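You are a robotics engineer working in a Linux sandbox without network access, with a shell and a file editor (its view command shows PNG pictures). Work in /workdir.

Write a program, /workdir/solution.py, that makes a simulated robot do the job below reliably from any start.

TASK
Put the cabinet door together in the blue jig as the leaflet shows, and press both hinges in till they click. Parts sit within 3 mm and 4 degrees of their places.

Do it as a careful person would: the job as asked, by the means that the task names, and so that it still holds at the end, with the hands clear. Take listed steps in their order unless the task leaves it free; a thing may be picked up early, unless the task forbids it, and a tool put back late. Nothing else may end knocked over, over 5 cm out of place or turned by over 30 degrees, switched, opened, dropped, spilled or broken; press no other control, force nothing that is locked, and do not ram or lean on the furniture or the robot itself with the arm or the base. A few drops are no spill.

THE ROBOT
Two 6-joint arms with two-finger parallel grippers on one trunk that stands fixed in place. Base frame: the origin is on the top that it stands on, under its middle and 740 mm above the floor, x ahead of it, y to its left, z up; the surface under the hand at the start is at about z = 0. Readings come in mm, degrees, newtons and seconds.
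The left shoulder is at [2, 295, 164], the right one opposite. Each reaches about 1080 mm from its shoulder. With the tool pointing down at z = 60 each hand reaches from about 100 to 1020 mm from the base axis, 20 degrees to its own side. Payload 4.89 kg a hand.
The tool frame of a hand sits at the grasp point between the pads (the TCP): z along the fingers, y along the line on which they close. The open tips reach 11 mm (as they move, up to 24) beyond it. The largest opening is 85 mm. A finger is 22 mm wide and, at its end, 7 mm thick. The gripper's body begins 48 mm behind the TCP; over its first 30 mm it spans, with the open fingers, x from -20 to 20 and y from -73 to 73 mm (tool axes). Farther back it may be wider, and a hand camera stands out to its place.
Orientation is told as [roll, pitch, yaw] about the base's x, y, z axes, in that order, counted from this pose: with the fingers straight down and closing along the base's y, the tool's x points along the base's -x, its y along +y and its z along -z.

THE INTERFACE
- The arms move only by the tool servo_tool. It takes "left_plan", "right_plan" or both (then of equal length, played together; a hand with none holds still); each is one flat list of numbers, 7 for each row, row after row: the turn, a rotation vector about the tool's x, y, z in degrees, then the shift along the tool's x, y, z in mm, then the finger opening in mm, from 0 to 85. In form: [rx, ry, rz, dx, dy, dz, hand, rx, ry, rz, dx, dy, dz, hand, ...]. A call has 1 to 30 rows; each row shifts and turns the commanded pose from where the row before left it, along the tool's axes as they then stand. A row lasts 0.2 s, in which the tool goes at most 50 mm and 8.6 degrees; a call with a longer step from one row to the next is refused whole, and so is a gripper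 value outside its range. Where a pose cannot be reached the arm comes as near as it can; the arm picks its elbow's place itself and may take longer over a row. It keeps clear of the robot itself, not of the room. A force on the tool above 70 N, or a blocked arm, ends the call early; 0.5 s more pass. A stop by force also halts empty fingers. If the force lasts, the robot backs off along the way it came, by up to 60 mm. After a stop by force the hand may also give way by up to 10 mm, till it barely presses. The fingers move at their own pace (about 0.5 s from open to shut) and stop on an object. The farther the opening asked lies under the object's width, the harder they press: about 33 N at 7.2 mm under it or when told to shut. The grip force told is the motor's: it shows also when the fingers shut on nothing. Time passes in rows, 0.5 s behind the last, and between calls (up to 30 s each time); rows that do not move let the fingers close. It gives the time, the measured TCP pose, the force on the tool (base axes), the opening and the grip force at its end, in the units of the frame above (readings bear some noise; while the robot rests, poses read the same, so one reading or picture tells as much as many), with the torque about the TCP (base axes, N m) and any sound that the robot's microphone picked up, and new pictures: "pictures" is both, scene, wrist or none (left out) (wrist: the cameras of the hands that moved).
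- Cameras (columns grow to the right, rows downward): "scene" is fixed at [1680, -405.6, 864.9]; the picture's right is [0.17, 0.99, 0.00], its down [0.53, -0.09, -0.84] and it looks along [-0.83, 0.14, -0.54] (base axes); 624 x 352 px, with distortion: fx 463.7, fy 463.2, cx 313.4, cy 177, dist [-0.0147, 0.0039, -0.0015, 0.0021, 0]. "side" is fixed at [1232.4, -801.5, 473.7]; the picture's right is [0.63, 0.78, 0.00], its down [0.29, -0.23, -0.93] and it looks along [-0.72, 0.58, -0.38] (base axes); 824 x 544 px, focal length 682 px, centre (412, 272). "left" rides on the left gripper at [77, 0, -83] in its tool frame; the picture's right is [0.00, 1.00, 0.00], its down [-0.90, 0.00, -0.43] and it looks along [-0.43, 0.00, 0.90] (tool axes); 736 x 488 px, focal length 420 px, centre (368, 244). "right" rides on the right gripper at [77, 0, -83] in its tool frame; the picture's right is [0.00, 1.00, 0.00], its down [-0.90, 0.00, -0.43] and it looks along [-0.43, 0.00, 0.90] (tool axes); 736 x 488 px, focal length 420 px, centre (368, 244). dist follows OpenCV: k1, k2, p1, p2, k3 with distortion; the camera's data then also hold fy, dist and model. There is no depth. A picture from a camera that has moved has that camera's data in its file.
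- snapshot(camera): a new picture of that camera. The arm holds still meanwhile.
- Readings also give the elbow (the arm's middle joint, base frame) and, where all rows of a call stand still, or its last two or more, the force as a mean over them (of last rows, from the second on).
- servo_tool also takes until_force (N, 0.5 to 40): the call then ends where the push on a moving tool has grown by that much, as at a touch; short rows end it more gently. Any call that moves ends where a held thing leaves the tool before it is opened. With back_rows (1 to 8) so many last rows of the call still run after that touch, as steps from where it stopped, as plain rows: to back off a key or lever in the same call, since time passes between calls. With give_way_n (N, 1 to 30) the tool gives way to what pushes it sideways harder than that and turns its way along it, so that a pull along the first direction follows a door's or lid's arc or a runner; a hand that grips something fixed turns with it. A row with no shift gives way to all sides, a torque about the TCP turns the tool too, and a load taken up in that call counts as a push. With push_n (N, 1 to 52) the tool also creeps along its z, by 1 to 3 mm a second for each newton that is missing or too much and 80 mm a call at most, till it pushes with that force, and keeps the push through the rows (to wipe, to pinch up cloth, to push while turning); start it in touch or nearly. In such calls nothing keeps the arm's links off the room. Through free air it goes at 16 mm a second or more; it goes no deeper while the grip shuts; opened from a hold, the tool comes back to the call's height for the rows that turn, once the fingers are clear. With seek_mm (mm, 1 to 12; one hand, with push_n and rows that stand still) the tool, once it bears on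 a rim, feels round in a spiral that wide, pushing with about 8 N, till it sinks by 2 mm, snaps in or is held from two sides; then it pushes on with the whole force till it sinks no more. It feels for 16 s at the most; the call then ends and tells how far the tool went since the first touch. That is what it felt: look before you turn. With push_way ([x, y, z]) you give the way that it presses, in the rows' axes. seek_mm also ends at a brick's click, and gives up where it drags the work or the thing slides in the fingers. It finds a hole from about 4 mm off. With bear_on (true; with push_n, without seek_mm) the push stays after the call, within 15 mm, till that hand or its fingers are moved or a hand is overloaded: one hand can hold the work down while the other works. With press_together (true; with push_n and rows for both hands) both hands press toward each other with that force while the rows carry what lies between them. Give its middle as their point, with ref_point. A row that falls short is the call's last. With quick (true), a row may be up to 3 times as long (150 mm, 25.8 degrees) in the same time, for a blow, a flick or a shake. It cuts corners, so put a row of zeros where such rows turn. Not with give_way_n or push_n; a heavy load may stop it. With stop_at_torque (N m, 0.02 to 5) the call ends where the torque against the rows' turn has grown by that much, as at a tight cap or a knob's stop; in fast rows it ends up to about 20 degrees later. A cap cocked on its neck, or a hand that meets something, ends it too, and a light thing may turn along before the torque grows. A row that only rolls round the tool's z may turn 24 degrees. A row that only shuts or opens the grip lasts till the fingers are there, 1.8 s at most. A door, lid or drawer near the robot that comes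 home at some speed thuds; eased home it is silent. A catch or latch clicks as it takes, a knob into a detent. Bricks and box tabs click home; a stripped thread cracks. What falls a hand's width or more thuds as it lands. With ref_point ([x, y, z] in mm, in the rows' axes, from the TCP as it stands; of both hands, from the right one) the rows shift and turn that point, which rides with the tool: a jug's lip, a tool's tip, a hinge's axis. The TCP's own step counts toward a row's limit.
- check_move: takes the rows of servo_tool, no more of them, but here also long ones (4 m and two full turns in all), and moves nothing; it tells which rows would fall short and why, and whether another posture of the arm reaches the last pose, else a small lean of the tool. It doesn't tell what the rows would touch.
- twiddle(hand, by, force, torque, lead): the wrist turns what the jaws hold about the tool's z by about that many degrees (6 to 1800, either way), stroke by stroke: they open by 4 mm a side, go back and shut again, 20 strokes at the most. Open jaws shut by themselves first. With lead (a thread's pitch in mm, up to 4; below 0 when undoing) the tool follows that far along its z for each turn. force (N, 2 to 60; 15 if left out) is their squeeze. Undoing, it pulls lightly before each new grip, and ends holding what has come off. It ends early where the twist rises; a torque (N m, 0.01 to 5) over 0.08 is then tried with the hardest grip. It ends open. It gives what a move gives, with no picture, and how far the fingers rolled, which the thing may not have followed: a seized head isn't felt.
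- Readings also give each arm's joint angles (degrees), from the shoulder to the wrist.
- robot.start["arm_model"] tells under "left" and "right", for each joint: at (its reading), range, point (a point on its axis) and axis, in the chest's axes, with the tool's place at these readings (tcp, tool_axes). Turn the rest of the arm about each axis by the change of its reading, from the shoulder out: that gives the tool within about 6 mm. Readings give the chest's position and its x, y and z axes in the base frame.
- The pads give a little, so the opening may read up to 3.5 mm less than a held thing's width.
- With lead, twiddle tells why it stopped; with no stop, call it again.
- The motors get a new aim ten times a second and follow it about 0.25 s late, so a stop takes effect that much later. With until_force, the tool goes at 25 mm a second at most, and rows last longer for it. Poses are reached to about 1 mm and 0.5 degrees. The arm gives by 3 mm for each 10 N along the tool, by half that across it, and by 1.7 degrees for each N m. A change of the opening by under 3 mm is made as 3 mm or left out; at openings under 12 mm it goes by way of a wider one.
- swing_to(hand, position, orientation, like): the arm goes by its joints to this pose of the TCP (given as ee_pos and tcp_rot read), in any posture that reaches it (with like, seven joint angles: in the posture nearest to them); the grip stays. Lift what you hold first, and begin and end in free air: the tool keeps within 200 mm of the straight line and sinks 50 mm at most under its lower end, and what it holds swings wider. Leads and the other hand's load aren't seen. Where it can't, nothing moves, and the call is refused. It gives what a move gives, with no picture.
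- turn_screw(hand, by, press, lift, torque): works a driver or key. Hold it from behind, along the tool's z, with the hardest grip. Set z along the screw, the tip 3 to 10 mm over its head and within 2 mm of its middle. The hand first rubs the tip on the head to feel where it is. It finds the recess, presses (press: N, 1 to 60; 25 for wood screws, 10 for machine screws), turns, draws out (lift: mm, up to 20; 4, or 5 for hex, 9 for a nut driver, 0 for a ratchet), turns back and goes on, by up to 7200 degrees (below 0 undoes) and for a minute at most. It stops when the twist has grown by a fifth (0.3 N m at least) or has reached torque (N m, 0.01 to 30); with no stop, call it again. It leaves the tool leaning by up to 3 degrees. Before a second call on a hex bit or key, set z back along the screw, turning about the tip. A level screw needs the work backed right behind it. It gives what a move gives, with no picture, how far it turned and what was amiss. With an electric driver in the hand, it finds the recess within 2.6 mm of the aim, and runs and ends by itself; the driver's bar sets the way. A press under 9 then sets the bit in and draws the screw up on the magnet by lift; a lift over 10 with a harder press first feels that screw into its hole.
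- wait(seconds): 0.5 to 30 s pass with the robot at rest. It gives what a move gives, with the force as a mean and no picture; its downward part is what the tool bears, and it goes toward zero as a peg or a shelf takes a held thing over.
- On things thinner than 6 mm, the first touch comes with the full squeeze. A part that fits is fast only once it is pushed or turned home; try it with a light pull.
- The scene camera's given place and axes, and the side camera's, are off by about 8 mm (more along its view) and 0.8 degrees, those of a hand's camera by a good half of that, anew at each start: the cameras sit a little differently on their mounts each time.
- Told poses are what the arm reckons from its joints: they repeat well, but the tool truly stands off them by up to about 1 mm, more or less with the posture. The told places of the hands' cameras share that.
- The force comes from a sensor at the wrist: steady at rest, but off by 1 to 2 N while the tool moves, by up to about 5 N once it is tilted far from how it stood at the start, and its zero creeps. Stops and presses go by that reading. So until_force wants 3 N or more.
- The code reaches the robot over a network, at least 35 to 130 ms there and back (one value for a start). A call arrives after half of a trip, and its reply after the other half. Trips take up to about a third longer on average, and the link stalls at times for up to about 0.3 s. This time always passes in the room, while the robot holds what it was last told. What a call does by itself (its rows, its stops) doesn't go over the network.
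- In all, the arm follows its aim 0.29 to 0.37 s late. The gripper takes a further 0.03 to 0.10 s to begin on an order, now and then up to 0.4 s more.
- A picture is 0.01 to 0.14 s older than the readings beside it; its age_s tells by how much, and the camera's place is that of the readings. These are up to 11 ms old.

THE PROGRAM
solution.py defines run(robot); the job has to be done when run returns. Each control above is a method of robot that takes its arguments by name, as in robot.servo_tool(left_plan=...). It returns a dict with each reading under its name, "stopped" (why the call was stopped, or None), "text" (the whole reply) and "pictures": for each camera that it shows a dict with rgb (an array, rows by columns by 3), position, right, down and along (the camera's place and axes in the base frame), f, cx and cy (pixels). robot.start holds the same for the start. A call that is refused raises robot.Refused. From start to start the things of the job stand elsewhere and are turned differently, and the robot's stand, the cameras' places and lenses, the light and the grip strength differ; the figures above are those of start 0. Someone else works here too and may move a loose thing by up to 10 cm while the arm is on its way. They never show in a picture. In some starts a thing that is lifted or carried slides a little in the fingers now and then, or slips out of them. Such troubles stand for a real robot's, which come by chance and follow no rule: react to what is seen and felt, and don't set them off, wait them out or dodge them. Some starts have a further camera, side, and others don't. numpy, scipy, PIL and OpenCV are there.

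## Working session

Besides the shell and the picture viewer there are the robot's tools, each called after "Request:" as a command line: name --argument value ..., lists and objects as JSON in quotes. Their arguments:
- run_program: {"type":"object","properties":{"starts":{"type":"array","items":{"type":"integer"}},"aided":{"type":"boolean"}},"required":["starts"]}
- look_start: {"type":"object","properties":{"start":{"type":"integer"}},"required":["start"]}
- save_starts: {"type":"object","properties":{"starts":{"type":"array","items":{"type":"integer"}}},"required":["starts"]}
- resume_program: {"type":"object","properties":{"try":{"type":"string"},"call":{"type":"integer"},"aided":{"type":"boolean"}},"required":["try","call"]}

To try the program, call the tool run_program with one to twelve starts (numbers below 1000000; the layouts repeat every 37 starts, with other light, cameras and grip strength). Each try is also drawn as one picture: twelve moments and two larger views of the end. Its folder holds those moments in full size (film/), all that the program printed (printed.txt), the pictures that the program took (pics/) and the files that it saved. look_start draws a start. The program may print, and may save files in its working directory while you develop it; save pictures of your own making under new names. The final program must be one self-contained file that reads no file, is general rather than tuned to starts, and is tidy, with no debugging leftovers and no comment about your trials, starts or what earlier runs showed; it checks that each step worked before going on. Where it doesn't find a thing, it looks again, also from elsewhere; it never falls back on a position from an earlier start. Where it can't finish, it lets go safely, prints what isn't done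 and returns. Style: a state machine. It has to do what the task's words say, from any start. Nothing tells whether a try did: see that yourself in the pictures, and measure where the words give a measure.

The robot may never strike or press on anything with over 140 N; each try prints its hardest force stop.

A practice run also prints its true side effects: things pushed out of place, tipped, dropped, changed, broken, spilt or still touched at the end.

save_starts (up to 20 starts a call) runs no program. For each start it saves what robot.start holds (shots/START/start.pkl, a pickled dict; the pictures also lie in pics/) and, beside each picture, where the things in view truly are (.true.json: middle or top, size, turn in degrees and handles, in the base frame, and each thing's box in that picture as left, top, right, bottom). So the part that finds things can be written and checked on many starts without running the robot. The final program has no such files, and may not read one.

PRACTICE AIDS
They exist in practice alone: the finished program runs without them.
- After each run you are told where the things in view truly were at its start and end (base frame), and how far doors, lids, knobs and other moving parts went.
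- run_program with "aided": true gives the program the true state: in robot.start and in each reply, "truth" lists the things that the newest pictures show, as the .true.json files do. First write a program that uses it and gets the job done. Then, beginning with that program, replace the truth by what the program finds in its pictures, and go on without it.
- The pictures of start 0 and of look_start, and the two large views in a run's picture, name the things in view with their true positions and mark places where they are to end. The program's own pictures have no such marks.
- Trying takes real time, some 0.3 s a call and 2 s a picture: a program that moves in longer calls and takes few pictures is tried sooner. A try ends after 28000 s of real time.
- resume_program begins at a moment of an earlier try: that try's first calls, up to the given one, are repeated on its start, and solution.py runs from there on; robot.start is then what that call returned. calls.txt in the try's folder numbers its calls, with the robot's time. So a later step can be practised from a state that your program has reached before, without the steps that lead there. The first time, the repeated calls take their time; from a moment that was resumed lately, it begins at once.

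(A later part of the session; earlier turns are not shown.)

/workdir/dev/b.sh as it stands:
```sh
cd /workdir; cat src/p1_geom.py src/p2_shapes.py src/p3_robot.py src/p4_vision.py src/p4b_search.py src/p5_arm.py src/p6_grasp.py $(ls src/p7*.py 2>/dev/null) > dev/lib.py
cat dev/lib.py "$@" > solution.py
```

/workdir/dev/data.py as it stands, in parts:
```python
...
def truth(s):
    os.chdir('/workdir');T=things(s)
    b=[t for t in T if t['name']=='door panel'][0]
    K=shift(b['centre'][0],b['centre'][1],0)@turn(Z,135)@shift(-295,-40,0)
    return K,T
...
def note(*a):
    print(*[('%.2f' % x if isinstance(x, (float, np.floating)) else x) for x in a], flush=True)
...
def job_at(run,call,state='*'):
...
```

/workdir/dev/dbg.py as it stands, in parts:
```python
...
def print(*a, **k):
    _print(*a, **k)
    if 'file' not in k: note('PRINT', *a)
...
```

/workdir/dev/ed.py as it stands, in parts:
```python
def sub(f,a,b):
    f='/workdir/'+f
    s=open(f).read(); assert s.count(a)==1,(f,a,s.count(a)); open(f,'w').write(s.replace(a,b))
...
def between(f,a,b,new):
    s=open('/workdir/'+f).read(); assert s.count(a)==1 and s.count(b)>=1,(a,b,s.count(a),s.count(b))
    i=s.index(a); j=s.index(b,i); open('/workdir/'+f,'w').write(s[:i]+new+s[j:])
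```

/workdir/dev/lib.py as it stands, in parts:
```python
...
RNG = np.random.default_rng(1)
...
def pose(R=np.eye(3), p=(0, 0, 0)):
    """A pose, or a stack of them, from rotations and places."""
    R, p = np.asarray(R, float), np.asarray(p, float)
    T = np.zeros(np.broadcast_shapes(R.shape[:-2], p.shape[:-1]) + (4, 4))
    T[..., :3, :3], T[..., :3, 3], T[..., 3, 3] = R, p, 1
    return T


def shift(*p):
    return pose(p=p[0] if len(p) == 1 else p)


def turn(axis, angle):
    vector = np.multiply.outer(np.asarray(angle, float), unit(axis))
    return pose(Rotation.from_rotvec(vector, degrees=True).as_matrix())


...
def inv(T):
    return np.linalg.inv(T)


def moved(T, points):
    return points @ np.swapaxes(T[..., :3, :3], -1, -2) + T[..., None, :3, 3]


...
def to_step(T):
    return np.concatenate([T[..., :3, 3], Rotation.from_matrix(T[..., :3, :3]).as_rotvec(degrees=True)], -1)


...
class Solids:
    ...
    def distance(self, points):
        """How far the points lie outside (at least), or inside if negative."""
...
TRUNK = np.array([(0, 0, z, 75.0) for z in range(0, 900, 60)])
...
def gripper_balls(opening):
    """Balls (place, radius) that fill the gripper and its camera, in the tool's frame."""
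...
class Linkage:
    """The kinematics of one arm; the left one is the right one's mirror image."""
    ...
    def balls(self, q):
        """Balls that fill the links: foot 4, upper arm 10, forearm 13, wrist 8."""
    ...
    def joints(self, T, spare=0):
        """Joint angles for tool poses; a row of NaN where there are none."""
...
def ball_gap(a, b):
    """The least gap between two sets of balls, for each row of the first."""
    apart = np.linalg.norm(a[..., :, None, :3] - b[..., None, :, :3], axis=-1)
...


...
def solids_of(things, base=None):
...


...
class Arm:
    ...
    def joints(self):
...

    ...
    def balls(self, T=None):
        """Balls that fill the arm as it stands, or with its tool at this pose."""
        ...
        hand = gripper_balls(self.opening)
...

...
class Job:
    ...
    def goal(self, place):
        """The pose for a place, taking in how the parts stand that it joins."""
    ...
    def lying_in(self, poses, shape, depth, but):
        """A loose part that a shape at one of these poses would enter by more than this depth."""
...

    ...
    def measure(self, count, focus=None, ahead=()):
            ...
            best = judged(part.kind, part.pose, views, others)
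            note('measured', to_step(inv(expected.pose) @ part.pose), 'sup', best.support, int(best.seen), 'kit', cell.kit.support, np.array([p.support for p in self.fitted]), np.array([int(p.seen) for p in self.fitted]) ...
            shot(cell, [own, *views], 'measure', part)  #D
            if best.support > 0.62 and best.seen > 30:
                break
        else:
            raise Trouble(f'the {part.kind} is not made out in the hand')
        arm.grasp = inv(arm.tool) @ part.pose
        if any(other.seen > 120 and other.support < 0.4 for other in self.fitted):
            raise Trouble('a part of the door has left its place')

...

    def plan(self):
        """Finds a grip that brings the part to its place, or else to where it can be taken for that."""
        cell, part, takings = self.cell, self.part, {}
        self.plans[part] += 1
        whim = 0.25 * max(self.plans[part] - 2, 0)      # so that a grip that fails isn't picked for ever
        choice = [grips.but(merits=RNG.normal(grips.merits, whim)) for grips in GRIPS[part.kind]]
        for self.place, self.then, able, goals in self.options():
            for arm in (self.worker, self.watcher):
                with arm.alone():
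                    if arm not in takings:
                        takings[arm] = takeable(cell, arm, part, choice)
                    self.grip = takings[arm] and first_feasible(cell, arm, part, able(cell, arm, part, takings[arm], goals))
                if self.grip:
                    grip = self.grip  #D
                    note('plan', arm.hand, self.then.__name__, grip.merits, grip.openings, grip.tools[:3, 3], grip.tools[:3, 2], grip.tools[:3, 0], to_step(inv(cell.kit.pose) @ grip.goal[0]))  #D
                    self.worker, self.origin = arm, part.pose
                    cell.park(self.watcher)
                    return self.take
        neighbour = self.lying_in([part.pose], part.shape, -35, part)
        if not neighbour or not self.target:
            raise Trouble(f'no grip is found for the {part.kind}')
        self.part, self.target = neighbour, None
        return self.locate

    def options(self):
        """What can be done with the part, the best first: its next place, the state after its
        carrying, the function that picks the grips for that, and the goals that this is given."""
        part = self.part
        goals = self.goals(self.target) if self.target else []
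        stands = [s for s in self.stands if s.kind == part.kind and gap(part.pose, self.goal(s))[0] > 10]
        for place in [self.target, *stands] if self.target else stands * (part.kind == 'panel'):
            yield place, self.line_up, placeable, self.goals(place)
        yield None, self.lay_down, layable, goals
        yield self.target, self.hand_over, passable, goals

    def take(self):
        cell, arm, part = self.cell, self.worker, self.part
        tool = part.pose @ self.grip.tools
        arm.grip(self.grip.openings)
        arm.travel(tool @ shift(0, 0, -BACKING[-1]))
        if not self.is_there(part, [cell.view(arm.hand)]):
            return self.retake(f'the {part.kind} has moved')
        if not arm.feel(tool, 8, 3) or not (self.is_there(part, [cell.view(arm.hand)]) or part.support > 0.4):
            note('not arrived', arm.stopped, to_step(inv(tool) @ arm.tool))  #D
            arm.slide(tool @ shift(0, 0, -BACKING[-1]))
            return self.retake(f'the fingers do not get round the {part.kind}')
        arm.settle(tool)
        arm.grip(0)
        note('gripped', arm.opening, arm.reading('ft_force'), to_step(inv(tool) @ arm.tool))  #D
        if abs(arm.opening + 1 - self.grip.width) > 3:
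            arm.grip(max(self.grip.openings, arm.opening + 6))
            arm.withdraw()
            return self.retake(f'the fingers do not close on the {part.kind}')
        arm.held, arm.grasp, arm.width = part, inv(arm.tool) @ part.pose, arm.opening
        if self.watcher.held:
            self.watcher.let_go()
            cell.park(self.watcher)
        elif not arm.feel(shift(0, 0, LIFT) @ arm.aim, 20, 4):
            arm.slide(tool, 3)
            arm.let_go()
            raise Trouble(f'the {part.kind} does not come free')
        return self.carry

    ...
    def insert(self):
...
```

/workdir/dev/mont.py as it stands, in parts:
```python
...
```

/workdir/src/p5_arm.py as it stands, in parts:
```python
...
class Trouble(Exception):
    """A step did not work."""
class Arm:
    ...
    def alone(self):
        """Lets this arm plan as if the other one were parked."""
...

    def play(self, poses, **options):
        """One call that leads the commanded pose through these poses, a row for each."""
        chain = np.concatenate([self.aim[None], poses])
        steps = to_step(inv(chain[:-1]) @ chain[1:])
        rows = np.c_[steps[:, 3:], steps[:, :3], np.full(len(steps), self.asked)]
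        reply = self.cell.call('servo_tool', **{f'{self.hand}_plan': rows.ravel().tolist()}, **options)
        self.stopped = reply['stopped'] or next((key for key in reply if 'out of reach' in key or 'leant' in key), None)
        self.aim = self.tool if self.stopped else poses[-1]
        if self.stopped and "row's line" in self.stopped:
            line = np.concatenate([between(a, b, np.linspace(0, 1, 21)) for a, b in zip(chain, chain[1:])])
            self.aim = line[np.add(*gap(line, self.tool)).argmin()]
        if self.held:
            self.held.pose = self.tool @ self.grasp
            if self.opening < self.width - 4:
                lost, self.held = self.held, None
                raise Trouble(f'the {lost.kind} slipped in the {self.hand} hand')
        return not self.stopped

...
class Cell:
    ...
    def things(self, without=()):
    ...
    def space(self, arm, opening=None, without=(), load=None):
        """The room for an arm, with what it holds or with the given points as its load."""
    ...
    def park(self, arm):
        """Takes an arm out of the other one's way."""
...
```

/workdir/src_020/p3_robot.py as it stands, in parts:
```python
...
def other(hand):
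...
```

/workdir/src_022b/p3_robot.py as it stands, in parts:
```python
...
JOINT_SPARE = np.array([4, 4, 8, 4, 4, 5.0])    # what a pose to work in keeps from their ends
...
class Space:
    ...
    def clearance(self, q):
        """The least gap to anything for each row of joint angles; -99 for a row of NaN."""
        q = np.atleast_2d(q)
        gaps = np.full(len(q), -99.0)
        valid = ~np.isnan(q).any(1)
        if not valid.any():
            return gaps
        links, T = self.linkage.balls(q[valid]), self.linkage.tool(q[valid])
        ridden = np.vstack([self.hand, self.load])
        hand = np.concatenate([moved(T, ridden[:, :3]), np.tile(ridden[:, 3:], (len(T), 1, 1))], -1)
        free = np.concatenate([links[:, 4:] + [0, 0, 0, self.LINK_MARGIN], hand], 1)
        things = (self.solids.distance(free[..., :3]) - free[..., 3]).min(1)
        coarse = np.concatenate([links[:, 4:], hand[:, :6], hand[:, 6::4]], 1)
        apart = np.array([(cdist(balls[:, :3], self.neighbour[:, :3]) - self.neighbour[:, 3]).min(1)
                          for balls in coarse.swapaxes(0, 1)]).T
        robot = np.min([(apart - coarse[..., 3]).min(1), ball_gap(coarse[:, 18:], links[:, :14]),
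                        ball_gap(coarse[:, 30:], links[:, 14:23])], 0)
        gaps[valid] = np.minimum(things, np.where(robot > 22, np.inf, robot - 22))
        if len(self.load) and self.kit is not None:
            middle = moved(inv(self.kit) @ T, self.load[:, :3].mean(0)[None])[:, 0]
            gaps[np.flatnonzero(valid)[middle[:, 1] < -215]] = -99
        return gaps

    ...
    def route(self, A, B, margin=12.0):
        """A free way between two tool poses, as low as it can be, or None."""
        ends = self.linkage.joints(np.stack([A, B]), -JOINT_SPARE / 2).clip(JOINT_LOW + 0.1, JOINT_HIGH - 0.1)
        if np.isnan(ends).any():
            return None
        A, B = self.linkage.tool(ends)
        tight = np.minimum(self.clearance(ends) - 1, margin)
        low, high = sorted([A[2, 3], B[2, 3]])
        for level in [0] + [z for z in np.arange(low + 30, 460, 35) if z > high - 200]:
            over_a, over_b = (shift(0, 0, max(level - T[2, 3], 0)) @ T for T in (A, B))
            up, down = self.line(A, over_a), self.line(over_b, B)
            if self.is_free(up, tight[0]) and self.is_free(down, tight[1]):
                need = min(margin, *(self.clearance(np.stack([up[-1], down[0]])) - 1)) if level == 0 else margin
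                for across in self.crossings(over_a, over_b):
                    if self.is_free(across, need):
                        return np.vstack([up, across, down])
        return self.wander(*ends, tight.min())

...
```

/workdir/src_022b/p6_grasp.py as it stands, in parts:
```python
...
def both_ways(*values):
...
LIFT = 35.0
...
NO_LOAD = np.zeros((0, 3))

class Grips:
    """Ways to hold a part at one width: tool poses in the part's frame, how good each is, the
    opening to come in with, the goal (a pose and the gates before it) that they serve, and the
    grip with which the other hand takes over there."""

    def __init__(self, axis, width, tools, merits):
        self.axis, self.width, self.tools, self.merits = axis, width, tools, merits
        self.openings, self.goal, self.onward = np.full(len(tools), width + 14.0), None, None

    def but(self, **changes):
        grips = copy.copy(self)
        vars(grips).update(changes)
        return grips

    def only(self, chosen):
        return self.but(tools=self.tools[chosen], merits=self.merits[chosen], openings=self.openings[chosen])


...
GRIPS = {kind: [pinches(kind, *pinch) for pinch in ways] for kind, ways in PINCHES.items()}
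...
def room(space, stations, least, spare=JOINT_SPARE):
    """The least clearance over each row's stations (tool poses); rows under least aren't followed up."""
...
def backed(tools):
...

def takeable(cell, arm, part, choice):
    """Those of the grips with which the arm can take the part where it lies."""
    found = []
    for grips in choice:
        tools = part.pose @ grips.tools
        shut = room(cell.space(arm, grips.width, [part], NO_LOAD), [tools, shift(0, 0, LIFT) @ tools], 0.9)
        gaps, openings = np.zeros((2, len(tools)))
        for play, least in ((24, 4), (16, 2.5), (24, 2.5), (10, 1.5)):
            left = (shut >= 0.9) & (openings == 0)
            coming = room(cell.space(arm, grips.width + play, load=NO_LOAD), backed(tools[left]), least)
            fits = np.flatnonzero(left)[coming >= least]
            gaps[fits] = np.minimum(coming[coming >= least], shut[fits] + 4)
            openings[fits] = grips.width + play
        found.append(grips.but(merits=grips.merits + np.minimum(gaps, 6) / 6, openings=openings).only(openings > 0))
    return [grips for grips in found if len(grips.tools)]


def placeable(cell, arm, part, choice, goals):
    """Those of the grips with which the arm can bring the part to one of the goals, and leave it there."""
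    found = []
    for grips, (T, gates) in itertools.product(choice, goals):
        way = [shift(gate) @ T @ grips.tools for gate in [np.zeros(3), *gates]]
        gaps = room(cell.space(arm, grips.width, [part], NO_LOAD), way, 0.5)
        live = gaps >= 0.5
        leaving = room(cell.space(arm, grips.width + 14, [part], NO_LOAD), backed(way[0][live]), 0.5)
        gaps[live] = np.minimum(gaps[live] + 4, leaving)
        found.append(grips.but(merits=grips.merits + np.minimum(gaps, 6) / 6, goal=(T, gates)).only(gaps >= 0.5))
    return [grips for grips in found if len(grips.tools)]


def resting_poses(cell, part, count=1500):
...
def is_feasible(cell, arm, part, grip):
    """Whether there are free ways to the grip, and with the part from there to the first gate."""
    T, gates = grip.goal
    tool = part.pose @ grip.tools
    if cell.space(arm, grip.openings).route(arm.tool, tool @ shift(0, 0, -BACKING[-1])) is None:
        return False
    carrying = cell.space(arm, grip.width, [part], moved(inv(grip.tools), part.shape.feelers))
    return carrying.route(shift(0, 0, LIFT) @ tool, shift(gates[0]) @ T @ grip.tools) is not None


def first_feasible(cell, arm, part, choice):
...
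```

```bash
cd /workdir && python3 - <<'EOF'
import re,glob,numpy as np
rows=[]
for f in sorted(glob.glob('runs/024*/log.txt')):
    kind=None
    for l in open(f):
        if l.startswith('choose'): kind=l.split('[')[0][7:].strip()
        if l.startswith('measured'):
            g=re.findall(r'\[([^\]]*)\]',l); d=np.array(g[0].split(),float); s=np.array(g[1].split(),float); n=np.array(g[2].split(),float)
            if np.abs(d[:3]).max()>2.5 or np.abs(d[3:]).max()>2.5: print(f[9:17],kind,'SLID',d, l.split('sup')[1][:10])
            for i,(a,b) in enumerate(zip(s,n)):
                if b>100 and a<0.62: print(f[9:17],kind,i,a,b)
EOF
grep -c . runs/024*/log.txt; grep -H -e again -e hop -e centred -e leant -e weak runs/024*/log.txt | cut -c1-150; grep -H hardest runs/024*/log.txt | awk -F: '{a[$1]=$0} END{for(k in a) print a[k]}' | cut -c1-200
```

```text
start14/ rail SLID [ 0.06 -3.32  0.76 -4.24 -0.05 -0.31]  0.85 372 
start14/ panel SLID [ 0.67 -0.03 -2.73 -0.26  0.36  0.44]  0.87 171 
start14/ panel SLID [-0.13  0.05 -5.48 -0.    0.01  0.01]  0.90 309 
start14/ hinge SLID [ 0.16 -0.64 -3.07  0.04 -4.97 -0.37]  0.78 259 
start14/ hinge SLID [  5.52  -0.54  -9.76   0.17 -12.63   0.42]  0.84 383 
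start4/l hinge 5 0.37 177.0
start7/l panel SLID [-2.8   0.44  0.77 -0.23  0.02  0.16]  0.93 153 
start8/l plain stile SLID [ 0.95 -0.97 -9.14 -0.18 -7.3   0.04]  0.98 411 
start8/l hinge SLID [-2.42  0.2  -3.77  0.63  0.64  0.73]  0.69 270 
runs/024_start10/log.txt:223
runs/024_start11/log.txt:207
runs/024_start12/log.txt:222
runs/024_start14/log.txt:432
runs/024_start15/log.txt:312
runs/024_start2/log.txt:337
runs/024_start3/log.txt:387
runs/024_start4/log.txt:361
runs/024_start5/log.txt:367
runs/024_start7/log.txt:444
runs/024_start8/log.txt:363
runs/024_start9/log.txt:171
runs/024_start12/log.txt:again the fingers do not get round the rail
runs/024_start12/log.txt:again the rail is not made out
runs/024_start14/log.txt:weak
runs/024_start14/log.txt:weak
runs/024_start14/log.txt:weak
runs/024_start14/log.txt:hop [0. 1. 0.] [-0.14  0.48]
runs/024_start14/log.txt:again the panel does not go home
runs/024_start14/log.txt:weak
runs/024_start14/log.txt:weak
runs/024_start14/log.txt:weak
runs/024_start14/log.txt:weak
runs/024_start15/log.txt:weak
runs/024_start2/log.txt:weak
runs/024_start2/log.txt:again the bored stile stands off the middle
runs/024_start2/log.txt:centred -2.22 [ 0.8 -2.9 -2.3]
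runs/024_start3/log.txt:hop [0. 1. 0.] [-0.18  0.5 ]
runs/024_start4/log.txt:weak
runs/024_start4/log.txt:weak
runs/024_start4/log.txt:weak
runs/024_start4/log.txt:weak
runs/024_start4/log.txt:weak
runs/024_start5/log.txt:weak
runs/024_start5/log.txt:weak
runs/024_start5/log.txt:weak
runs/024_start5/log.txt:weak
runs/024_start5/log.txt:weak
runs/024_start5/log.txt:again the bored stile stands off the middle
runs/024_start5/log.txt:centred -1.52 [ 1.8  0.1 -0.1]
runs/024_start7/log.txt:weak
runs/024_start7/log.txt:weak
runs/024_start7/log.txt:weak
runs/024_start8/log.txt:weak
runs/024_start8/log.txt:weak
runs/024_start8/log.txt:weak
runs/024_start8/log.txt:weak
runs/024_start9/log.txt:again the fingers do not get round the rail
runs/024_start9/log.txt:again the rail is not made out
```

```bash
cd /workdir && sed -n 20,30p runs/024_start14/calls.txt | cut -c1-300; grep "# 25" runs/024_start14/log.txt; grep -n "^ *21[3-7]" runs/024_start9/calls.txt | cut -c1-200; python3 -c "
import pickle
d=pickle.load(open('shots/9/start.pkl','rb'));print(d['arm_model']['right']); print(d['text'][-900:])"
```

```text
20 49.0 s servo_tool
21 49.1 s snapshot
22 54.4 s servo_tool
23 54.4 s snapshot
24 88.6 s servo_tool
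25 93.1 s servo_tool
26 96.9 s servo_tool
27 98.6 s servo_tool
28 100.4 s servo_tool
29 105.0 s servo_tool
30 109.6 s servo_tool
   # 25 ["left hand out of reach, approached as far as the arm can: row 14 (row 14: the arm would meet the robot's body; short by 6.0 mm and 0.0 degrees)"] {'left hand out of reach, approached as far as the arm can': "row 14 (row 14: the arm would meet the robot's body; short by 6.0 mm and 0.0 degrees)"}
213:213 499.6 s servo_tool
214:214 502.1 s servo_tool
215:215 505.8 s servo_tool
216:216 507.4 s servo_tool
217:217 510.1 s servo_tool
{'at': [-10.09, 2.32, 0.0, 87.24, 89.4, 90.0, -10.11], 'range': [[-170.0, 170.0], [-95.0, 112.0], [0.0, 0.0], [2.0, 164.0], [-66.0, 273.0], [-170.0, 170.0], [-175.0, 175.0]], 'point': [[60.0, -420.0, 0.0], [84.2, -284.1, 0.0], [84.2, -284.1, 0.0], [78.2, -416.1, 424.7], [464.1, -484.8, 427.7], [486.4, -359.8, 427.7], [584.5, -377.2, 327.4]], 'axis': [[0.0, 0.0, 1.0], [0.1752, 0.9845, 0.0], [0.0, 0.0, 0.0], [0.1752, 0.9845, 0.0], [-0.1752, -0.9845, 0.0], [-0.9845, 0.1752, 0.0028], [-0.0027, 0.0005, -1.0]], 'slides': [False, False, False, False, False, False, False], 'tcp': [584.1, -377.2, 185.4], 'tool_axes': [[-1.0, -0.0003, 0.0027], [-0.0003, 1.0, 0.0005], [-0.0027, 0.0005, -1.0]]}
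time_s: 0.0
left_ee_pos: [554.7, 82.1, 342.3]
left_tcp_rot: [0.1, 0.1, 0.0]
left_ft_force: [0.0, 0.0, 0.0]
left_ft_torque: [0.0, 0.0, 0.0]
left_opening: 85.2
left_gripper_force: 0.1
left_joint angles: [21.4, 12.6, 0.0, 76.6, 89.0, 90.0, 21.4]
left_elbow: [144.1, 380.0, 579.0]
right_ee_pos: [584.0, -377.1, 349.3]
right_tcp_rot: [0.0, 0.2, 0.0]
right_ft_force: [0.0, 0.0, 0.0]
right_ft_torque: [0.0, 0.0, 0.0]
right_opening: 85.2
right_gripper_force: 0.0
right_joint angles: [-10.1, 2.3, 0.0, 87.2, 89.4, 90.0, -10.1]
right_elbow: [78.1, -416.1, 589.0]
chest position: [-0.1, -0.1, 163.9]
chest axes: [[1.0, 0.0, 0.0], [0.0, 1.0, 0.0], [0.0, 0.0, 1.0]]
```

```bash
cd /workdir/dev && cat > t9.py <<'EOF'
from data import *
j=job_at('024_start14',25,'recover') if 0 else None
d=pickle.load(open('/workdir/runs/024_start14/s025_recover.pkl','rb'))
st=pickle.load(open('/workdir/shots/14/start.pkl','rb'))
L=Linkage('left',st);T=d['arms']['left'][0];q=L.joints(T);print(T,q)
B=L.balls(q)[0];h=gripper_balls(85);H=np.c_[moved(T,h[:,:3]),h[:,3]]
A=np.vstack([B,H])
g=(cdist(A[:,:3],TRUNK[:,:3])-A[:,3:]-TRUNK[:,3]).min(1)
for i in np.argsort(g)[:5]: print(i,g[i],A[i])
R=Linkage('right',st);T2=d['arms']['right'][0];B2=R.balls(R.joints(T2))[0];print(T2[:3,3],ball_gap(A,B2))
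print('self',ball_gap(A[22:],B[:14]),ball_gap(A[34:],B[14:23]))
EOF
python3 t9.py; grep -h -o "the arm would meet[^;]*" ../runs/*/printed.txt ../runs/*/log.txt | sort | uniq -c
```

```text
[[ -0.96  -0.13  -0.26  65.7 ]
 [ -0.16   0.98   0.09 215.9 ]
 [  0.25   0.12  -0.96 186.5 ]
 [  0.     0.     0.     1.  ]] [[ 38.25 -43.89 137.55  78.66  84.57  46.12]]
77 81.41005970281083 [ 77.01 145.44 229.47   8.5 ]
78 81.56036745739823 [ 79.58 144.6  238.95   8.5 ]
76 81.84940025451209 [ 74.43 146.28 219.98   8.5 ]
79 82.29871985780514 [ 82.16 143.76 248.44   8.5 ]
72 95.04440952938415 [ 70.55 162.12 215.16   8.5 ]
[ 400. -440.  400.] 330.84181621633763
self 22.22752926283931 96.50243922828659
      2 the arm would meet the other arm
      2 the arm would meet the robot's body
```

View /workdir/start0/pics/000_side.png

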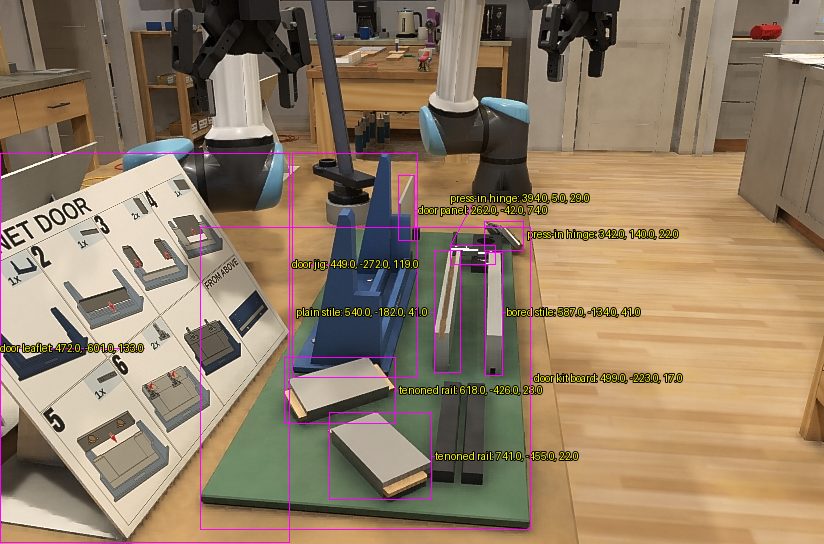

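```bash
cd /workdir/dev && python3 - <<'EOF'
from ed import *
A='src/p5_arm.py';R='src/p3_robot.py';G='src/p6_grasp.py'
sub(A,"""                lost, self.held = self.held, None
                raise Trouble(f'the {lost.kind} slipped in the {self.hand} hand')
""","""                part, self.width = self.held, self.opening
                if self.opening < 2.5 or 'left the tool' in str(self.stopped):
                    self.held = part.pose = None
                raise Trouble(f'the {part.kind} slipped in the {self.hand} hand')
""")
sub(R,"ball_gap(coarse[:, 18:], links[:, :14]),","ball_gap(coarse[:, 18:], links[:, :14]) - 12,")
sub(R,"np.stack([A, B]), -JOINT_SPARE / 2)","np.stack([A, B]), -2 * JOINT_SPARE)")
between(G,"class Grips:","    def but(",'''class Grips:
    """Ways to hold a part at one width: tool poses in the part's frame, and how good each is.

    Planning adds the opening to come in with, the lean that the closing fingers give to the part,
    the goal (a pose and the gates before it), and the grip with which the other hand takes over there.
    """

    def __init__(self, axis, width, tools, merits):
        self.axis, self.width, self.tools, self.merits = axis, width, tools, merits
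        self.openings, self.lean, self.goal, self.onward = np.full(len(tools), width + 14.0), np.eye(4), None, None

''')
between(G,"def takeable(","def placeable(",'''def takeable(cell, arm, part, choice):
    """Those of the grips with which the arm can take the part where it lies; the closing tips may just touch down."""
    found = []
    for grips in choice:
        tools = part.pose @ grips.lean @ grips.tools
        shut = room(cell.space(arm, grips.width, [part], NO_LOAD), [tools, shift(0, 0, LIFT) @ tools], -1.2)
        gaps, openings = np.zeros((2, len(tools)))
        for play, least in ((24, 4), (16, 2.5), (24, 2.5), (10, 1.5)):
            left = (shut >= -1.2) & (openings == 0)
            coming = room(cell.space(arm, grips.width + play, load=NO_LOAD), backed(tools[left]), least)
            fits = np.flatnonzero(left)[coming >= least]
            gaps[fits] = np.minimum(coming[coming >= least], shut[fits] + 4)
            openings[fits] = grips.width + play
        merits = grips.merits + np.minimum(gaps, 6) / 6 - 1.5 * (shut < 0.9)
        found.append(grips.but(merits=merits, openings=openings).only(openings > 0))
    return [grips for grips in found if len(grips.tools)]


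def leans(cell, part):
    """Turns, in its own frame, to which a lying part is free to give way when the fingers close on it askew."""
    shape = part.shape
    length, upward = np.eye(3)[np.ptp(shape.corners, axis=0).argmax()], part.pose[2, :3]
    turns = np.concatenate([turn(upward, both_ways(8, 16)), turn(length, both_ways(8))])
    turns = shift(shape.middle) @ turns @ shift(-shape.middle)
    turns = shift(np.outer((shape.corners @ upward).min() - (moved(turns, shape.corners) @ upward).min(1), upward)) @ turns
    gaps = solids_of(cell.things([part])).distance(moved(shift(0, 0, 3) @ part.pose @ turns, shape.skin)).min(1)
    return turns[gaps > 0]


''')
sub(G,"    tool = part.pose @ grip.tools\n","    tool = part.pose @ grip.lean @ grip.tools\n")
between(J,"    def plan(self):","    def options(self)",'''    def plan(self):
        """Finds a grip that brings the part to its place, or else to where it can be taken for that."""
        cell, part = self.cell, self.part
        self.plans[part] += 1
        whim = 0.25 * max(self.plans[part] - 2, 0)      # so that a grip that fails isn't picked for ever
        square = [grips.but(merits=RNG.normal(grips.merits, whim)) for grips in GRIPS[part.kind]]
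        if self.pick(square) or self.pick([grips.but(lean=lean) for lean in leans(cell, part) for grips in square]):
            self.origin = part.pose
            cell.park(self.watcher)
            return self.take
        neighbour = self.lying_in([part.pose], part.shape, -35, part)
        if not neighbour or not self.target:
            raise Trouble(f'no grip is found for the {part.kind}')
        self.part, self.target = neighbour, None
        return self.locate

    def pick(self, choice):
        """Settles on the best thing to do with one of these grips, and on the hand for it; tells whether there is any."""
        cell, part, takings = self.cell, self.part, {}
        for self.place, self.then, able, goals in self.options():
            for arm in (self.worker, self.watcher):
                with arm.alone():
                    if arm not in takings:
                        takings[arm] = takeable(cell, arm, part, choice)
                    self.grip = takings[arm] and first_feasible(cell, arm, part, able(cell, arm, part, takings[arm], goals))
                if self.grip:
                    grip = self.grip  #D
                    note('plan', arm.hand, self.then.__name__, grip.merits, grip.openings, grip.tools[:3, 3], grip.tools[:3, 2], grip.tools[:3, 0], to_step(inv(cell.kit.pose) @ grip.goal[0]), to_step(grip.lean)[3:])  #D
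                    self.worker = arm
                    return True
        return False

''')
sub(J,"""        tool = part.pose @ self.grip.tools
        arm.grip(self.grip.openings)""","""        tool = part.pose @ self.grip.lean @ self.grip.tools
        arm.grip(self.grip.openings)""")
sub(J,"arm.held, arm.grasp, arm.width = part, inv(arm.tool) @ part.pose, arm.opening","arm.held, arm.grasp, arm.width = part, inv(arm.tool) @ part.pose @ self.grip.lean, arm.opening")
sub(J,"other.support < 0.4 for other in self.fitted)","other.support < 0.4 for other in self.fitted if other.kind != 'hinge')")
EOF
sh b.sh dev/dbg.py; cat > t10.py <<'EOF'
from data import *
S.CALLS=[0]
for run,call in (('024_start12',152),('024_start10',164),('024_start11',139)):
    j=job_at(run,call,'plan');t=time.time()
    try: print(run,j.plan().__name__,time.time()-t)
    except Trouble as e: print(run,e,time.time()-t)
EOF
python3 t10.py; cd ..; python3 - <<'EOF'
import sys;sys.path.insert(0,'dev')
from data import *
for s in range(27):
    K,T=truth(s);Ki=inv(K)
    print(s,K[:2,3].round(),' '.join(f"{t['name'][:5]}{moved(Ki,np.array([t['centre']],float))[0].round()}" for t in T if t['name'] in('tenoned rail','press-in hinge')))
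EOF
```

```text
024_start12 no grip is found for the rail 2.0499377250671387
plan right line_up 1.36 81.00 [  0.    24.98 -10.  ] [ 0. -1.  0.] [ 0. -0. -1.] [  0.    39.68 134.   180.     0.    -0.  ] [0. 0. 0.]
024_start10 take 0.32227468490600586
plan right line_up 2.50 73.00 [  0.   -18.82  31.04] [ 0.    0.97 -0.26] [0.   0.26 0.97] [121.5   40.37 134.    -0.     0.    -0.  ] [0. 0. 8.]
024_start11 take 1.2902467250823975
0 [ 499. -222.] tenon[-228.   60.   28.] tenon[-336.   -7.   22.] press[235. -87.  29.] press[ 367. -145.   22.]
1 [ 534. -187.] tenon[-338.  -12.   22.] tenon[-223.   30.   22.] press[229. -46.  29.] press[ 317. -157.   22.]
2 [ 463. -187.] tenon[-274. -106.   36.] tenon[-351. -155.   22.] press[235. -87.  29.] press[ 433. -111.   17.]
3 [ 463. -187.] tenon[-348.   -9.   22.] tenon[-203.  -28.   24.] press[235. -87.  29.] press[390. -47.  24.]
4 [ 534. -187.] tenon[-308.   55.   28.] tenon[-231.   -1.   22.] press[235. -87.  29.] press[308. 135.  24.]
5 [ 534. -187.] tenon[-330.  -24.   22.] tenon[-199. -169.   19.] press[235. -87.  29.] press[ 371. -119.   27.]
6 [ 534. -258.] tenon[-406.  -69.   22.] tenon[-239.    3.   22.] press[236. -87.  29.] press[ 331. -157.   22.]
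7 [ 569. -222.] tenon[-300.   24.   22.] tenon[-392. -127.   22.] press[ 202. -138.   27.] press[410. -39.  21.]
8 [ 499. -152.] tenon[-233. -159.   22.] tenon[-437.  -80.   18.] press[236. -87.  29.] press[435. -53.  17.]
9 [ 534. -187.] tenon[-421. -100.   20.] tenon[-276.    8.   22.] press[235. -87.  29.] press[ 349. -152.   27.]
10 [ 463. -187.] tenon[-233. -145.   22.] tenon[-404. -132.   22.] press[235. -87.  29.] press[ 376. -176.   12.]
11 [ 605. -258.] tenon[-396. -140.   22.] tenon[-216.    3.   22.] press[423. -43.  16.] press[325. -87.  29.]
12 [ 534. -187.] tenon[-346.  -89.   36.] tenon[-277.   10.   22.] press[248. -44.  29.] press[ 390. -124.   27.]
13 [ 463. -187.] tenon[-108.   -1.   50.] tenon[-408.  -60.   25.] press[235. -87.  29.] press[362. -65.  29.]
14 [ 463. -187.] tenon[-320.   -9.   22.] tenon[-469. -106.   16.] press[352. -34.  29.] press[ 429. -130.   15.]
15 [ 534. -187.] tenon[-278.   14.   22.] tenon[-398.  -73.   22.] press[235. -87.  29.] press[ 364. -112.   27.]
16 [ 499. -222.] tenon[-154.   -3.   73.] tenon[-258.  -84.   36.] press[235. -87.  29.] press[324.  99.  24.]
17 [ 534. -187.] tenon[-232.   15.   22.] tenon[-182. -176.   18.] press[305. 125.  24.] press[364. -78.  27.]
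18 [ 534. -187.] tenon[-416. -142.   21.] tenon[-298.   29.   22.] press[235. -87.  29.] press[308. 114.  24.]
19 [ 499. -152.] tenon[-286.   15.   22.] tenon[-387.  -36.   22.] press[236. -87.  29.] press[ 356. -135.   27.]
20 [ 534. -187.] tenon[-456.  -86.   16.] tenon[-223.  -10.   22.] press[386. -64.  24.] press[250. 107.  24.]
21 [ 534. -187.] tenon[-305.  -30.   22.] tenon[-398.  -90.   22.] press[294. -30.  29.] press[400. -94.  24.]
22 [ 534. -187.] tenon[-275.   19.   22.] tenon[-446. -125.   17.] press[235. -87.  29.] press[325. -87.  29.]
23 [ 534. -187.] tenon[-214.  -86.   38.] tenon[-223.    9.   24.] press[235. -87.  29.] press[ 387. -100.   27.]
24 [ 463. -187.] tenon[-344. -106.   36.] tenon[-432. -158.   18.] press[233. 131.  23.] press[410. -43.  15.]
25 [ 534. -187.] tenon[-305.   -9.   22.] tenon[-375.   27.   31.] press[235. -87.  29.] press[383. -53.  24.]
26 [ 569. -222.] tenon[-328.   12.   22.] tenon[-220.   38.   28.] press[ 434. -110.   14.] press[297. -44.  29.]
```

```bash
cd /workdir && wc -l src/*.py && cat src/p1_geom.py src/p2_shapes.py
```

```text
   201 src/p1_geom.py
    77 src/p2_shapes.py
   204 src/p3_robot.py
   269 src/p4_vision.py
   226 src/p4b_search.py
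   280 src/p5_arm.py
   206 src/p6_grasp.py
   710 src/p7_job.py
  2173 total
"""Assembles the cabinet door in the blue jig and presses both hinges in.

Lengths are in mm, angles in degrees, forces in N; a pose is a 4x4 matrix.
The kit's frame lies under the middle of the green board: x along the jig,
y toward the jig's back, z up.  One hand works while the other one watches.
"""
import collections
import contextlib
import copy
import itertools

import cv2
import numpy as np
from scipy.spatial import ConvexHull, cKDTree
from scipy.spatial.distance import cdist
from scipy.spatial.transform import Rotation

RNG = np.random.default_rng(1)
X, Y, Z = np.eye(3)


# ---------------------------------------------------------------- geometry

def unit(v):
    v = np.asarray(v, float)
    return v / np.maximum(np.linalg.norm(v, axis=-1, keepdims=True), 1e-12)


def pose(R=np.eye(3), p=(0, 0, 0)):
    """A pose, or a stack of them, from rotations and places."""
    R, p = np.asarray(R, float), np.asarray(p, float)
    T = np.zeros(np.broadcast_shapes(R.shape[:-2], p.shape[:-1]) + (4, 4))
    T[..., :3, :3], T[..., :3, 3], T[..., 3, 3] = R, p, 1
    return T


def shift(*p):
    return pose(p=p[0] if len(p) == 1 else p)


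def turn(axis, angle):
    vector = np.multiply.outer(np.asarray(angle, float), unit(axis))
    return pose(Rotation.from_rotvec(vector, degrees=True).as_matrix())


def axes(z, x, p=(0, 0, 0)):
    """The pose with this z axis whose x axis comes nearest to x."""
    z = unit(z)
    y = unit(np.cross(z, x))
    return pose(np.stack([np.cross(y, z), y, z], -1), p)


def inv(T):
    return np.linalg.inv(T)


def moved(T, points):
    return points @ np.swapaxes(T[..., :3, :3], -1, -2) + T[..., None, :3, 3]


def from_step(step):
    """The pose of a step: a shift and a rotation vector."""
    step = np.asarray(step, float)
    return pose(Rotation.from_rotvec(step[..., 3:], degrees=True).as_matrix(), step[..., :3])


def to_step(T):
    return np.concatenate([T[..., :3, 3], Rotation.from_matrix(T[..., :3, :3]).as_rotvec(degrees=True)], -1)


def gap(A, B):
    """The distance and the angle between two poses."""
    step = to_step(inv(A) @ B)
    return np.linalg.norm(step[..., :3], axis=-1), np.linalg.norm(step[..., 3:], axis=-1)


def between(A, B, shares):
    return A @ from_step(np.multiply.outer(shares, to_step(inv(A) @ B)))


def box(x, y, z):
    return np.array(list(itertools.product(x, y, z)), float)


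def prism(axis, span, outline):
    return np.array([np.insert(np.array(p, float), axis, s) for s in span for p in outline])


def ring(x, y, radius, count=24):
    a = (np.arange(count) + 0.5) * 2 * np.pi / count
    return np.c_[x + radius * np.cos(a), y + radius * np.sin(a)]


def spaced(a, b, step):
    """Points along the line from a to b."""
    n = max(1, int(round(np.linalg.norm(np.subtract(b, a)) / step)))
    return a + np.outer((np.arange(n) + 0.5) / n, np.subtract(b, a))


def thinned(points, spacing):
    """Those of the points that keep this far from the ones kept before them."""
    kept = []
    while len(points):
        kept.append(points[0])
        points = points[np.linalg.norm(points - points[0], axis=1) > spacing]
    return np.array(kept)


class Solids:
    """A union of convex solids, each given by the planes of its faces."""

    def __init__(self, faces):
        self.faces = list(faces)
        self.planes = np.vstack(self.faces)
        self.first = np.cumsum([0] + [len(f) for f in self.faces[:-1]])

    @classmethod
    def around(cls, clouds):
        return cls(np.unique(ConvexHull(c).equations.round(5), axis=0) for c in clouds)

    def at(self, T):
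        back = inv(T)
        return Solids(f @ back for f in self.faces)

    def __add__(self, other):
        return Solids(self.faces + other.faces)

    def near(self, points, reach):
        """Only the solids that come within reach of the points."""
        close = [f for f in self.faces if (points @ f[:, :3].T + f[:, 3]).max(1).min() < reach]
        return Solids(close or self.faces[:1])

    def distance(self, points):
        """How far the points lie outside (at least), or inside if negative."""
        flat = points.reshape(-1, 3).astype(np.float32).T
        least = np.full(flat.shape[1], np.inf, np.float32)
        for f in self.faces:
            f = f.astype(np.float32)
            np.minimum(least, (f[:, :3] @ flat + f[:, 3:]).max(0), out=least)
        return least.reshape(points.shape[:-1])

    def hit(self, origin, rays, grown=0.0):
        """Per ray: the share of its length at which it enters a solid, and which solid."""
        rays = rays.astype(np.float32).T
        nearest = np.full(rays.shape[1], np.inf, np.float32)
        which = np.full(rays.shape[1], -1)
        for i, f in enumerate(self.faces):
            slope = f[:, :3].astype(np.float32) @ rays
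            slope[slope == 0] = 1e-9
            t = (grown - f[:, :3] @ origin - f[:, 3]).astype(np.float32)[:, None] / slope
            enter = np.where(slope < 0, t, 0).max(0)
            met = (enter < np.where(slope > 0, t, np.inf).min(0)) & (enter < nearest)
            nearest[met], which[met] = enter[met], i
        return nearest, which


class Shape:
    """A thing's solids, with points on its edges and on its faces, and feelers for what it would touch.

    marks are outlines that show on a face: (corner points, the face's normal).
    """

    def __init__(self, clouds, step, marks=()):
        self.solids = Solids.around(clouds)
        self.corners = np.vstack(clouds)
        rows = []
        for cloud in clouds:
            hull = ConvexHull(cloud)
            normals = hull.equations[:, :3]
            for i, k in itertools.product(range(len(normals)), range(3)):
                j = hull.neighbors[i, k]
                if j > i and normals[i] @ normals[j] < 0.95:
                    a, b = cloud[np.delete(hull.simplices[i], k)]
                    rows += [(p, unit(b - a), normals[i], normals[j]) for p in spaced(a, b, step)]
        rows = np.array(rows)
        a = np.arange(24)[:, None] * np.pi / 12 + 0.1
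        across = np.cross(rows[:, 1], rows[:, 2])
        around = rows[:, None, 0] + 0.1 * (rows[:, None, 2] * np.cos(a) + across[:, None] * np.sin(a))
        filled = (self.solids.distance(around) < 0).mean(1)
        rows = list(rows[(abs(filled - 0.5) > 0.02) & (filled < 0.9)])
        for outline, normal in marks:
            for a, b in zip(outline, np.roll(outline, 1, 0)):
                rows += [(p, unit(b - a), normal, normal) for p in spaced(a, b, step)]
        rows = np.array(rows, float)
        self.edges, self.tangents, self.sides = rows[:, 0], rows[:, 1], rows[:, 2:]
        self.skin, self.normals = self._cover(clouds)
        self.feelers = np.vstack([thinned(self.corners[ConvexHull(self.corners).vertices], 5),
                                  thinned(np.vstack([self.edges, self.skin]), 14)])
        self.middle = (self.corners.min(0) + self.corners.max(0)) / 2
        self.outline = RNG.permutation(len(rows))
        self.step, self.weights = step, np.ones(len(rows))

    def _cover(self, clouds, count=600):
        hulls = [ConvexHull(c) for c in clouds]
        triangles = np.vstack([h.points[h.simplices] for h in hulls])
        normals = np.vstack([h.equations[:, :3] for h in hulls])
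        area = np.linalg.norm(np.cross(*(triangles[:, 1:] - triangles[:, :1]).swapaxes(0, 1)), axis=1)
        pick = RNG.choice(len(area), count, p=area / area.sum())
        points = np.einsum('nk,nkj->nj', RNG.dirichlet([1, 1, 1], count), triangles[pick])
        outer = self.solids.distance(points + 0.3 * normals[pick]) > 0
        return points[outer], normals[pick][outer]


# ---------------------------------------------------------------- the kit

SIDES = (-1, 1)
DOOR_Y = 40.0            # the door's middle plane in the jig
BOARD_Z = 12.0
SLOT_Z = 24.0            # the floor of the jig's slot
BORE_X, BORE_Z = 85.0, 6.0
LIP = np.array([(3.3, 19), (9.5, 19), (9.5, 28.6), (3.2, 27.9)])       # the section of a groove's wall
PANEL_CLIPS = shift(295, DOOR_Y, 73.5)


def kit_solids():
    """The board, the jig, and the dark holders on the board: hinge holder, rail rack, panel clips."""
    y = DOOR_Y
    board = [box((-410, 410), (-160, 160), (0, 12))]
    jig = [np.vstack([box((-175, 175), (8, 133), (12, 22.5)), box((-173.5, 173.5), (9.5, 131.5), (SLOT_Z,))])]
    holders = [box((195, 365), (-140, -84.5), (12, 26)), box((195, 365), (-52.5, -44.5), (12, 28))]
    for s in SIDES:
        jig += [prism(0, (-168.5, 168.5), [(y + s * 9.9, SLOT_Z), (y + s * 22, SLOT_Z), (y + s * 22, 52.3),
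                                           (y + s * 12.9, 52.3), (y + s * 9.9, 46)]),
                prism(1, (y - 22, y + 9.9), [(s * 150.5, SLOT_Z), (s * 168.5, SLOT_Z), (s * 168.5, 124.2),
                                             (s * 154.5, 124.2), (s * 150.5, 116)]),
                prism(0, (s * 141, s * 168.5), [(y + 9.9, SLOT_Z), (110, SLOT_Z), (64, 226.4),
                                                (y + 13.9, 226.4), (y + 9.9, 218)])]
        holders += [box((-365, -195), (-90 + s * 4.5, -90 + s * 25), (12, 26.3))]
        holders += [box((x - 9, x + 9), (y + s * 3.5, y + s * 17.5), (12, 34)) for x in (225, 365)]
    return board, jig, holders


def stile_shape(groove, bored):
    """x runs along it, y through it; the groove lies toward z times groove."""
    clouds = [box((-150, 150), (-9.5, 9.5), (-28.5 * groove, 19 * groove))]
    clouds += [prism(0, (-150, 150), LIP * (s, groove)) for s in SIDES]
    marks = []
    for s in SIDES if bored else ():
        holes = [ring(s * BORE_X, BORE_Z, 17.5)] + [ring(s * BORE_X + d, BORE_Z - 9.5, 4, 8) for d in (-22.5, 22.5)]
        marks += [(prism(1, (-9.5,), hole), -Y) for hole in holes]
    shape = Shape(clouds, 4, marks)
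    # The bores and the groove's rim tell which way round it lies.
    rim = (abs(shape.edges[:, 1]) < 3.5) & (shape.edges[:, 2] * groove > 27)
    shape.weights[rim | (shape.sides[:, 0] == shape.sides[:, 1]).all(1)] = 3
    return shape


def rail_shape():
    """z runs along it, y through it; the groove lies toward -x."""
    clouds = [box((-19, 28.5), (-9.5, 9.5), (-53, 53))]
    for s in SIDES:
        clouds += [prism(2, (-53, 53), LIP[:, ::-1] * (-1, s)),
                   prism(0, (-18.4, 28.3), [(-3, s * 53), (3, s * 53), (2.3, s * 61.9), (-2.3, s * 61.9)])]
    shape = Shape(clouds, 2.5)
    # The tenons' ends tell on which side the groove lies.
    shape.weights[(abs(shape.edges[:, 2]) > 53.5) & (abs(shape.edges[:, 0]) > 18.2)] = 5
    return shape


def hinge_shape():
    """The origin is the cup's middle under the flange; x runs along the arm, z out of the door."""
    clouds = [np.vstack([prism(2, (-11.6,), ring(0, 0, 16.5, 20)), prism(2, (0,), ring(0, 0, 17, 20))]),
              prism(2, (0, 1.2), ring(0, 0, 18.3, 24)),
              box((-17.8, -1.4), (-31, 31), (0, 1.2)),
              box((-0.4, 13), (-4.8, 4.8), (1.2, 11.3)),
              np.vstack([box((12.8, 63.8), (-6.5, 6.5), (3.2,)), box((12.8, 64.1), (-8, 8), (14.7,)),
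                         box((13.9, 62.5), (-6.1, 6.1), (17,))])]
    clouds += [prism(2, (-11, 0), ring(-9.5, s * 22.5, 3.7, 8)) for s in SIDES]
    patch = prism(2, (1.2,), [(-11, -10.5), (-11, 10.5), (14, 10.5), (14, -10.5)])
    return Shape(clouds, 2, [(patch, Z)])


KIT = Shape(sum(kit_solids(), []), 7)
KIT_COLOURS = np.repeat(np.arange(3), [len(group) for group in kit_solids()])
SHAPES = {'plain stile': stile_shape(1, False), 'bored stile': stile_shape(-1, True), 'rail': rail_shape(),
          'panel': Shape([box((-101.5, 101.5), (-2.8, 2.8), (-61.5, 61.5))], 4), 'hinge': hinge_shape()}
TABLE = Solids([np.array([[0, 0, 1.0, 0], [0, -1, 0, -215]])])
LEAFLET_SPACE = Solids.around([prism(0, (-590, 0), [(155, 0), (335, 268), (640, 268), (640, 0)])])
```

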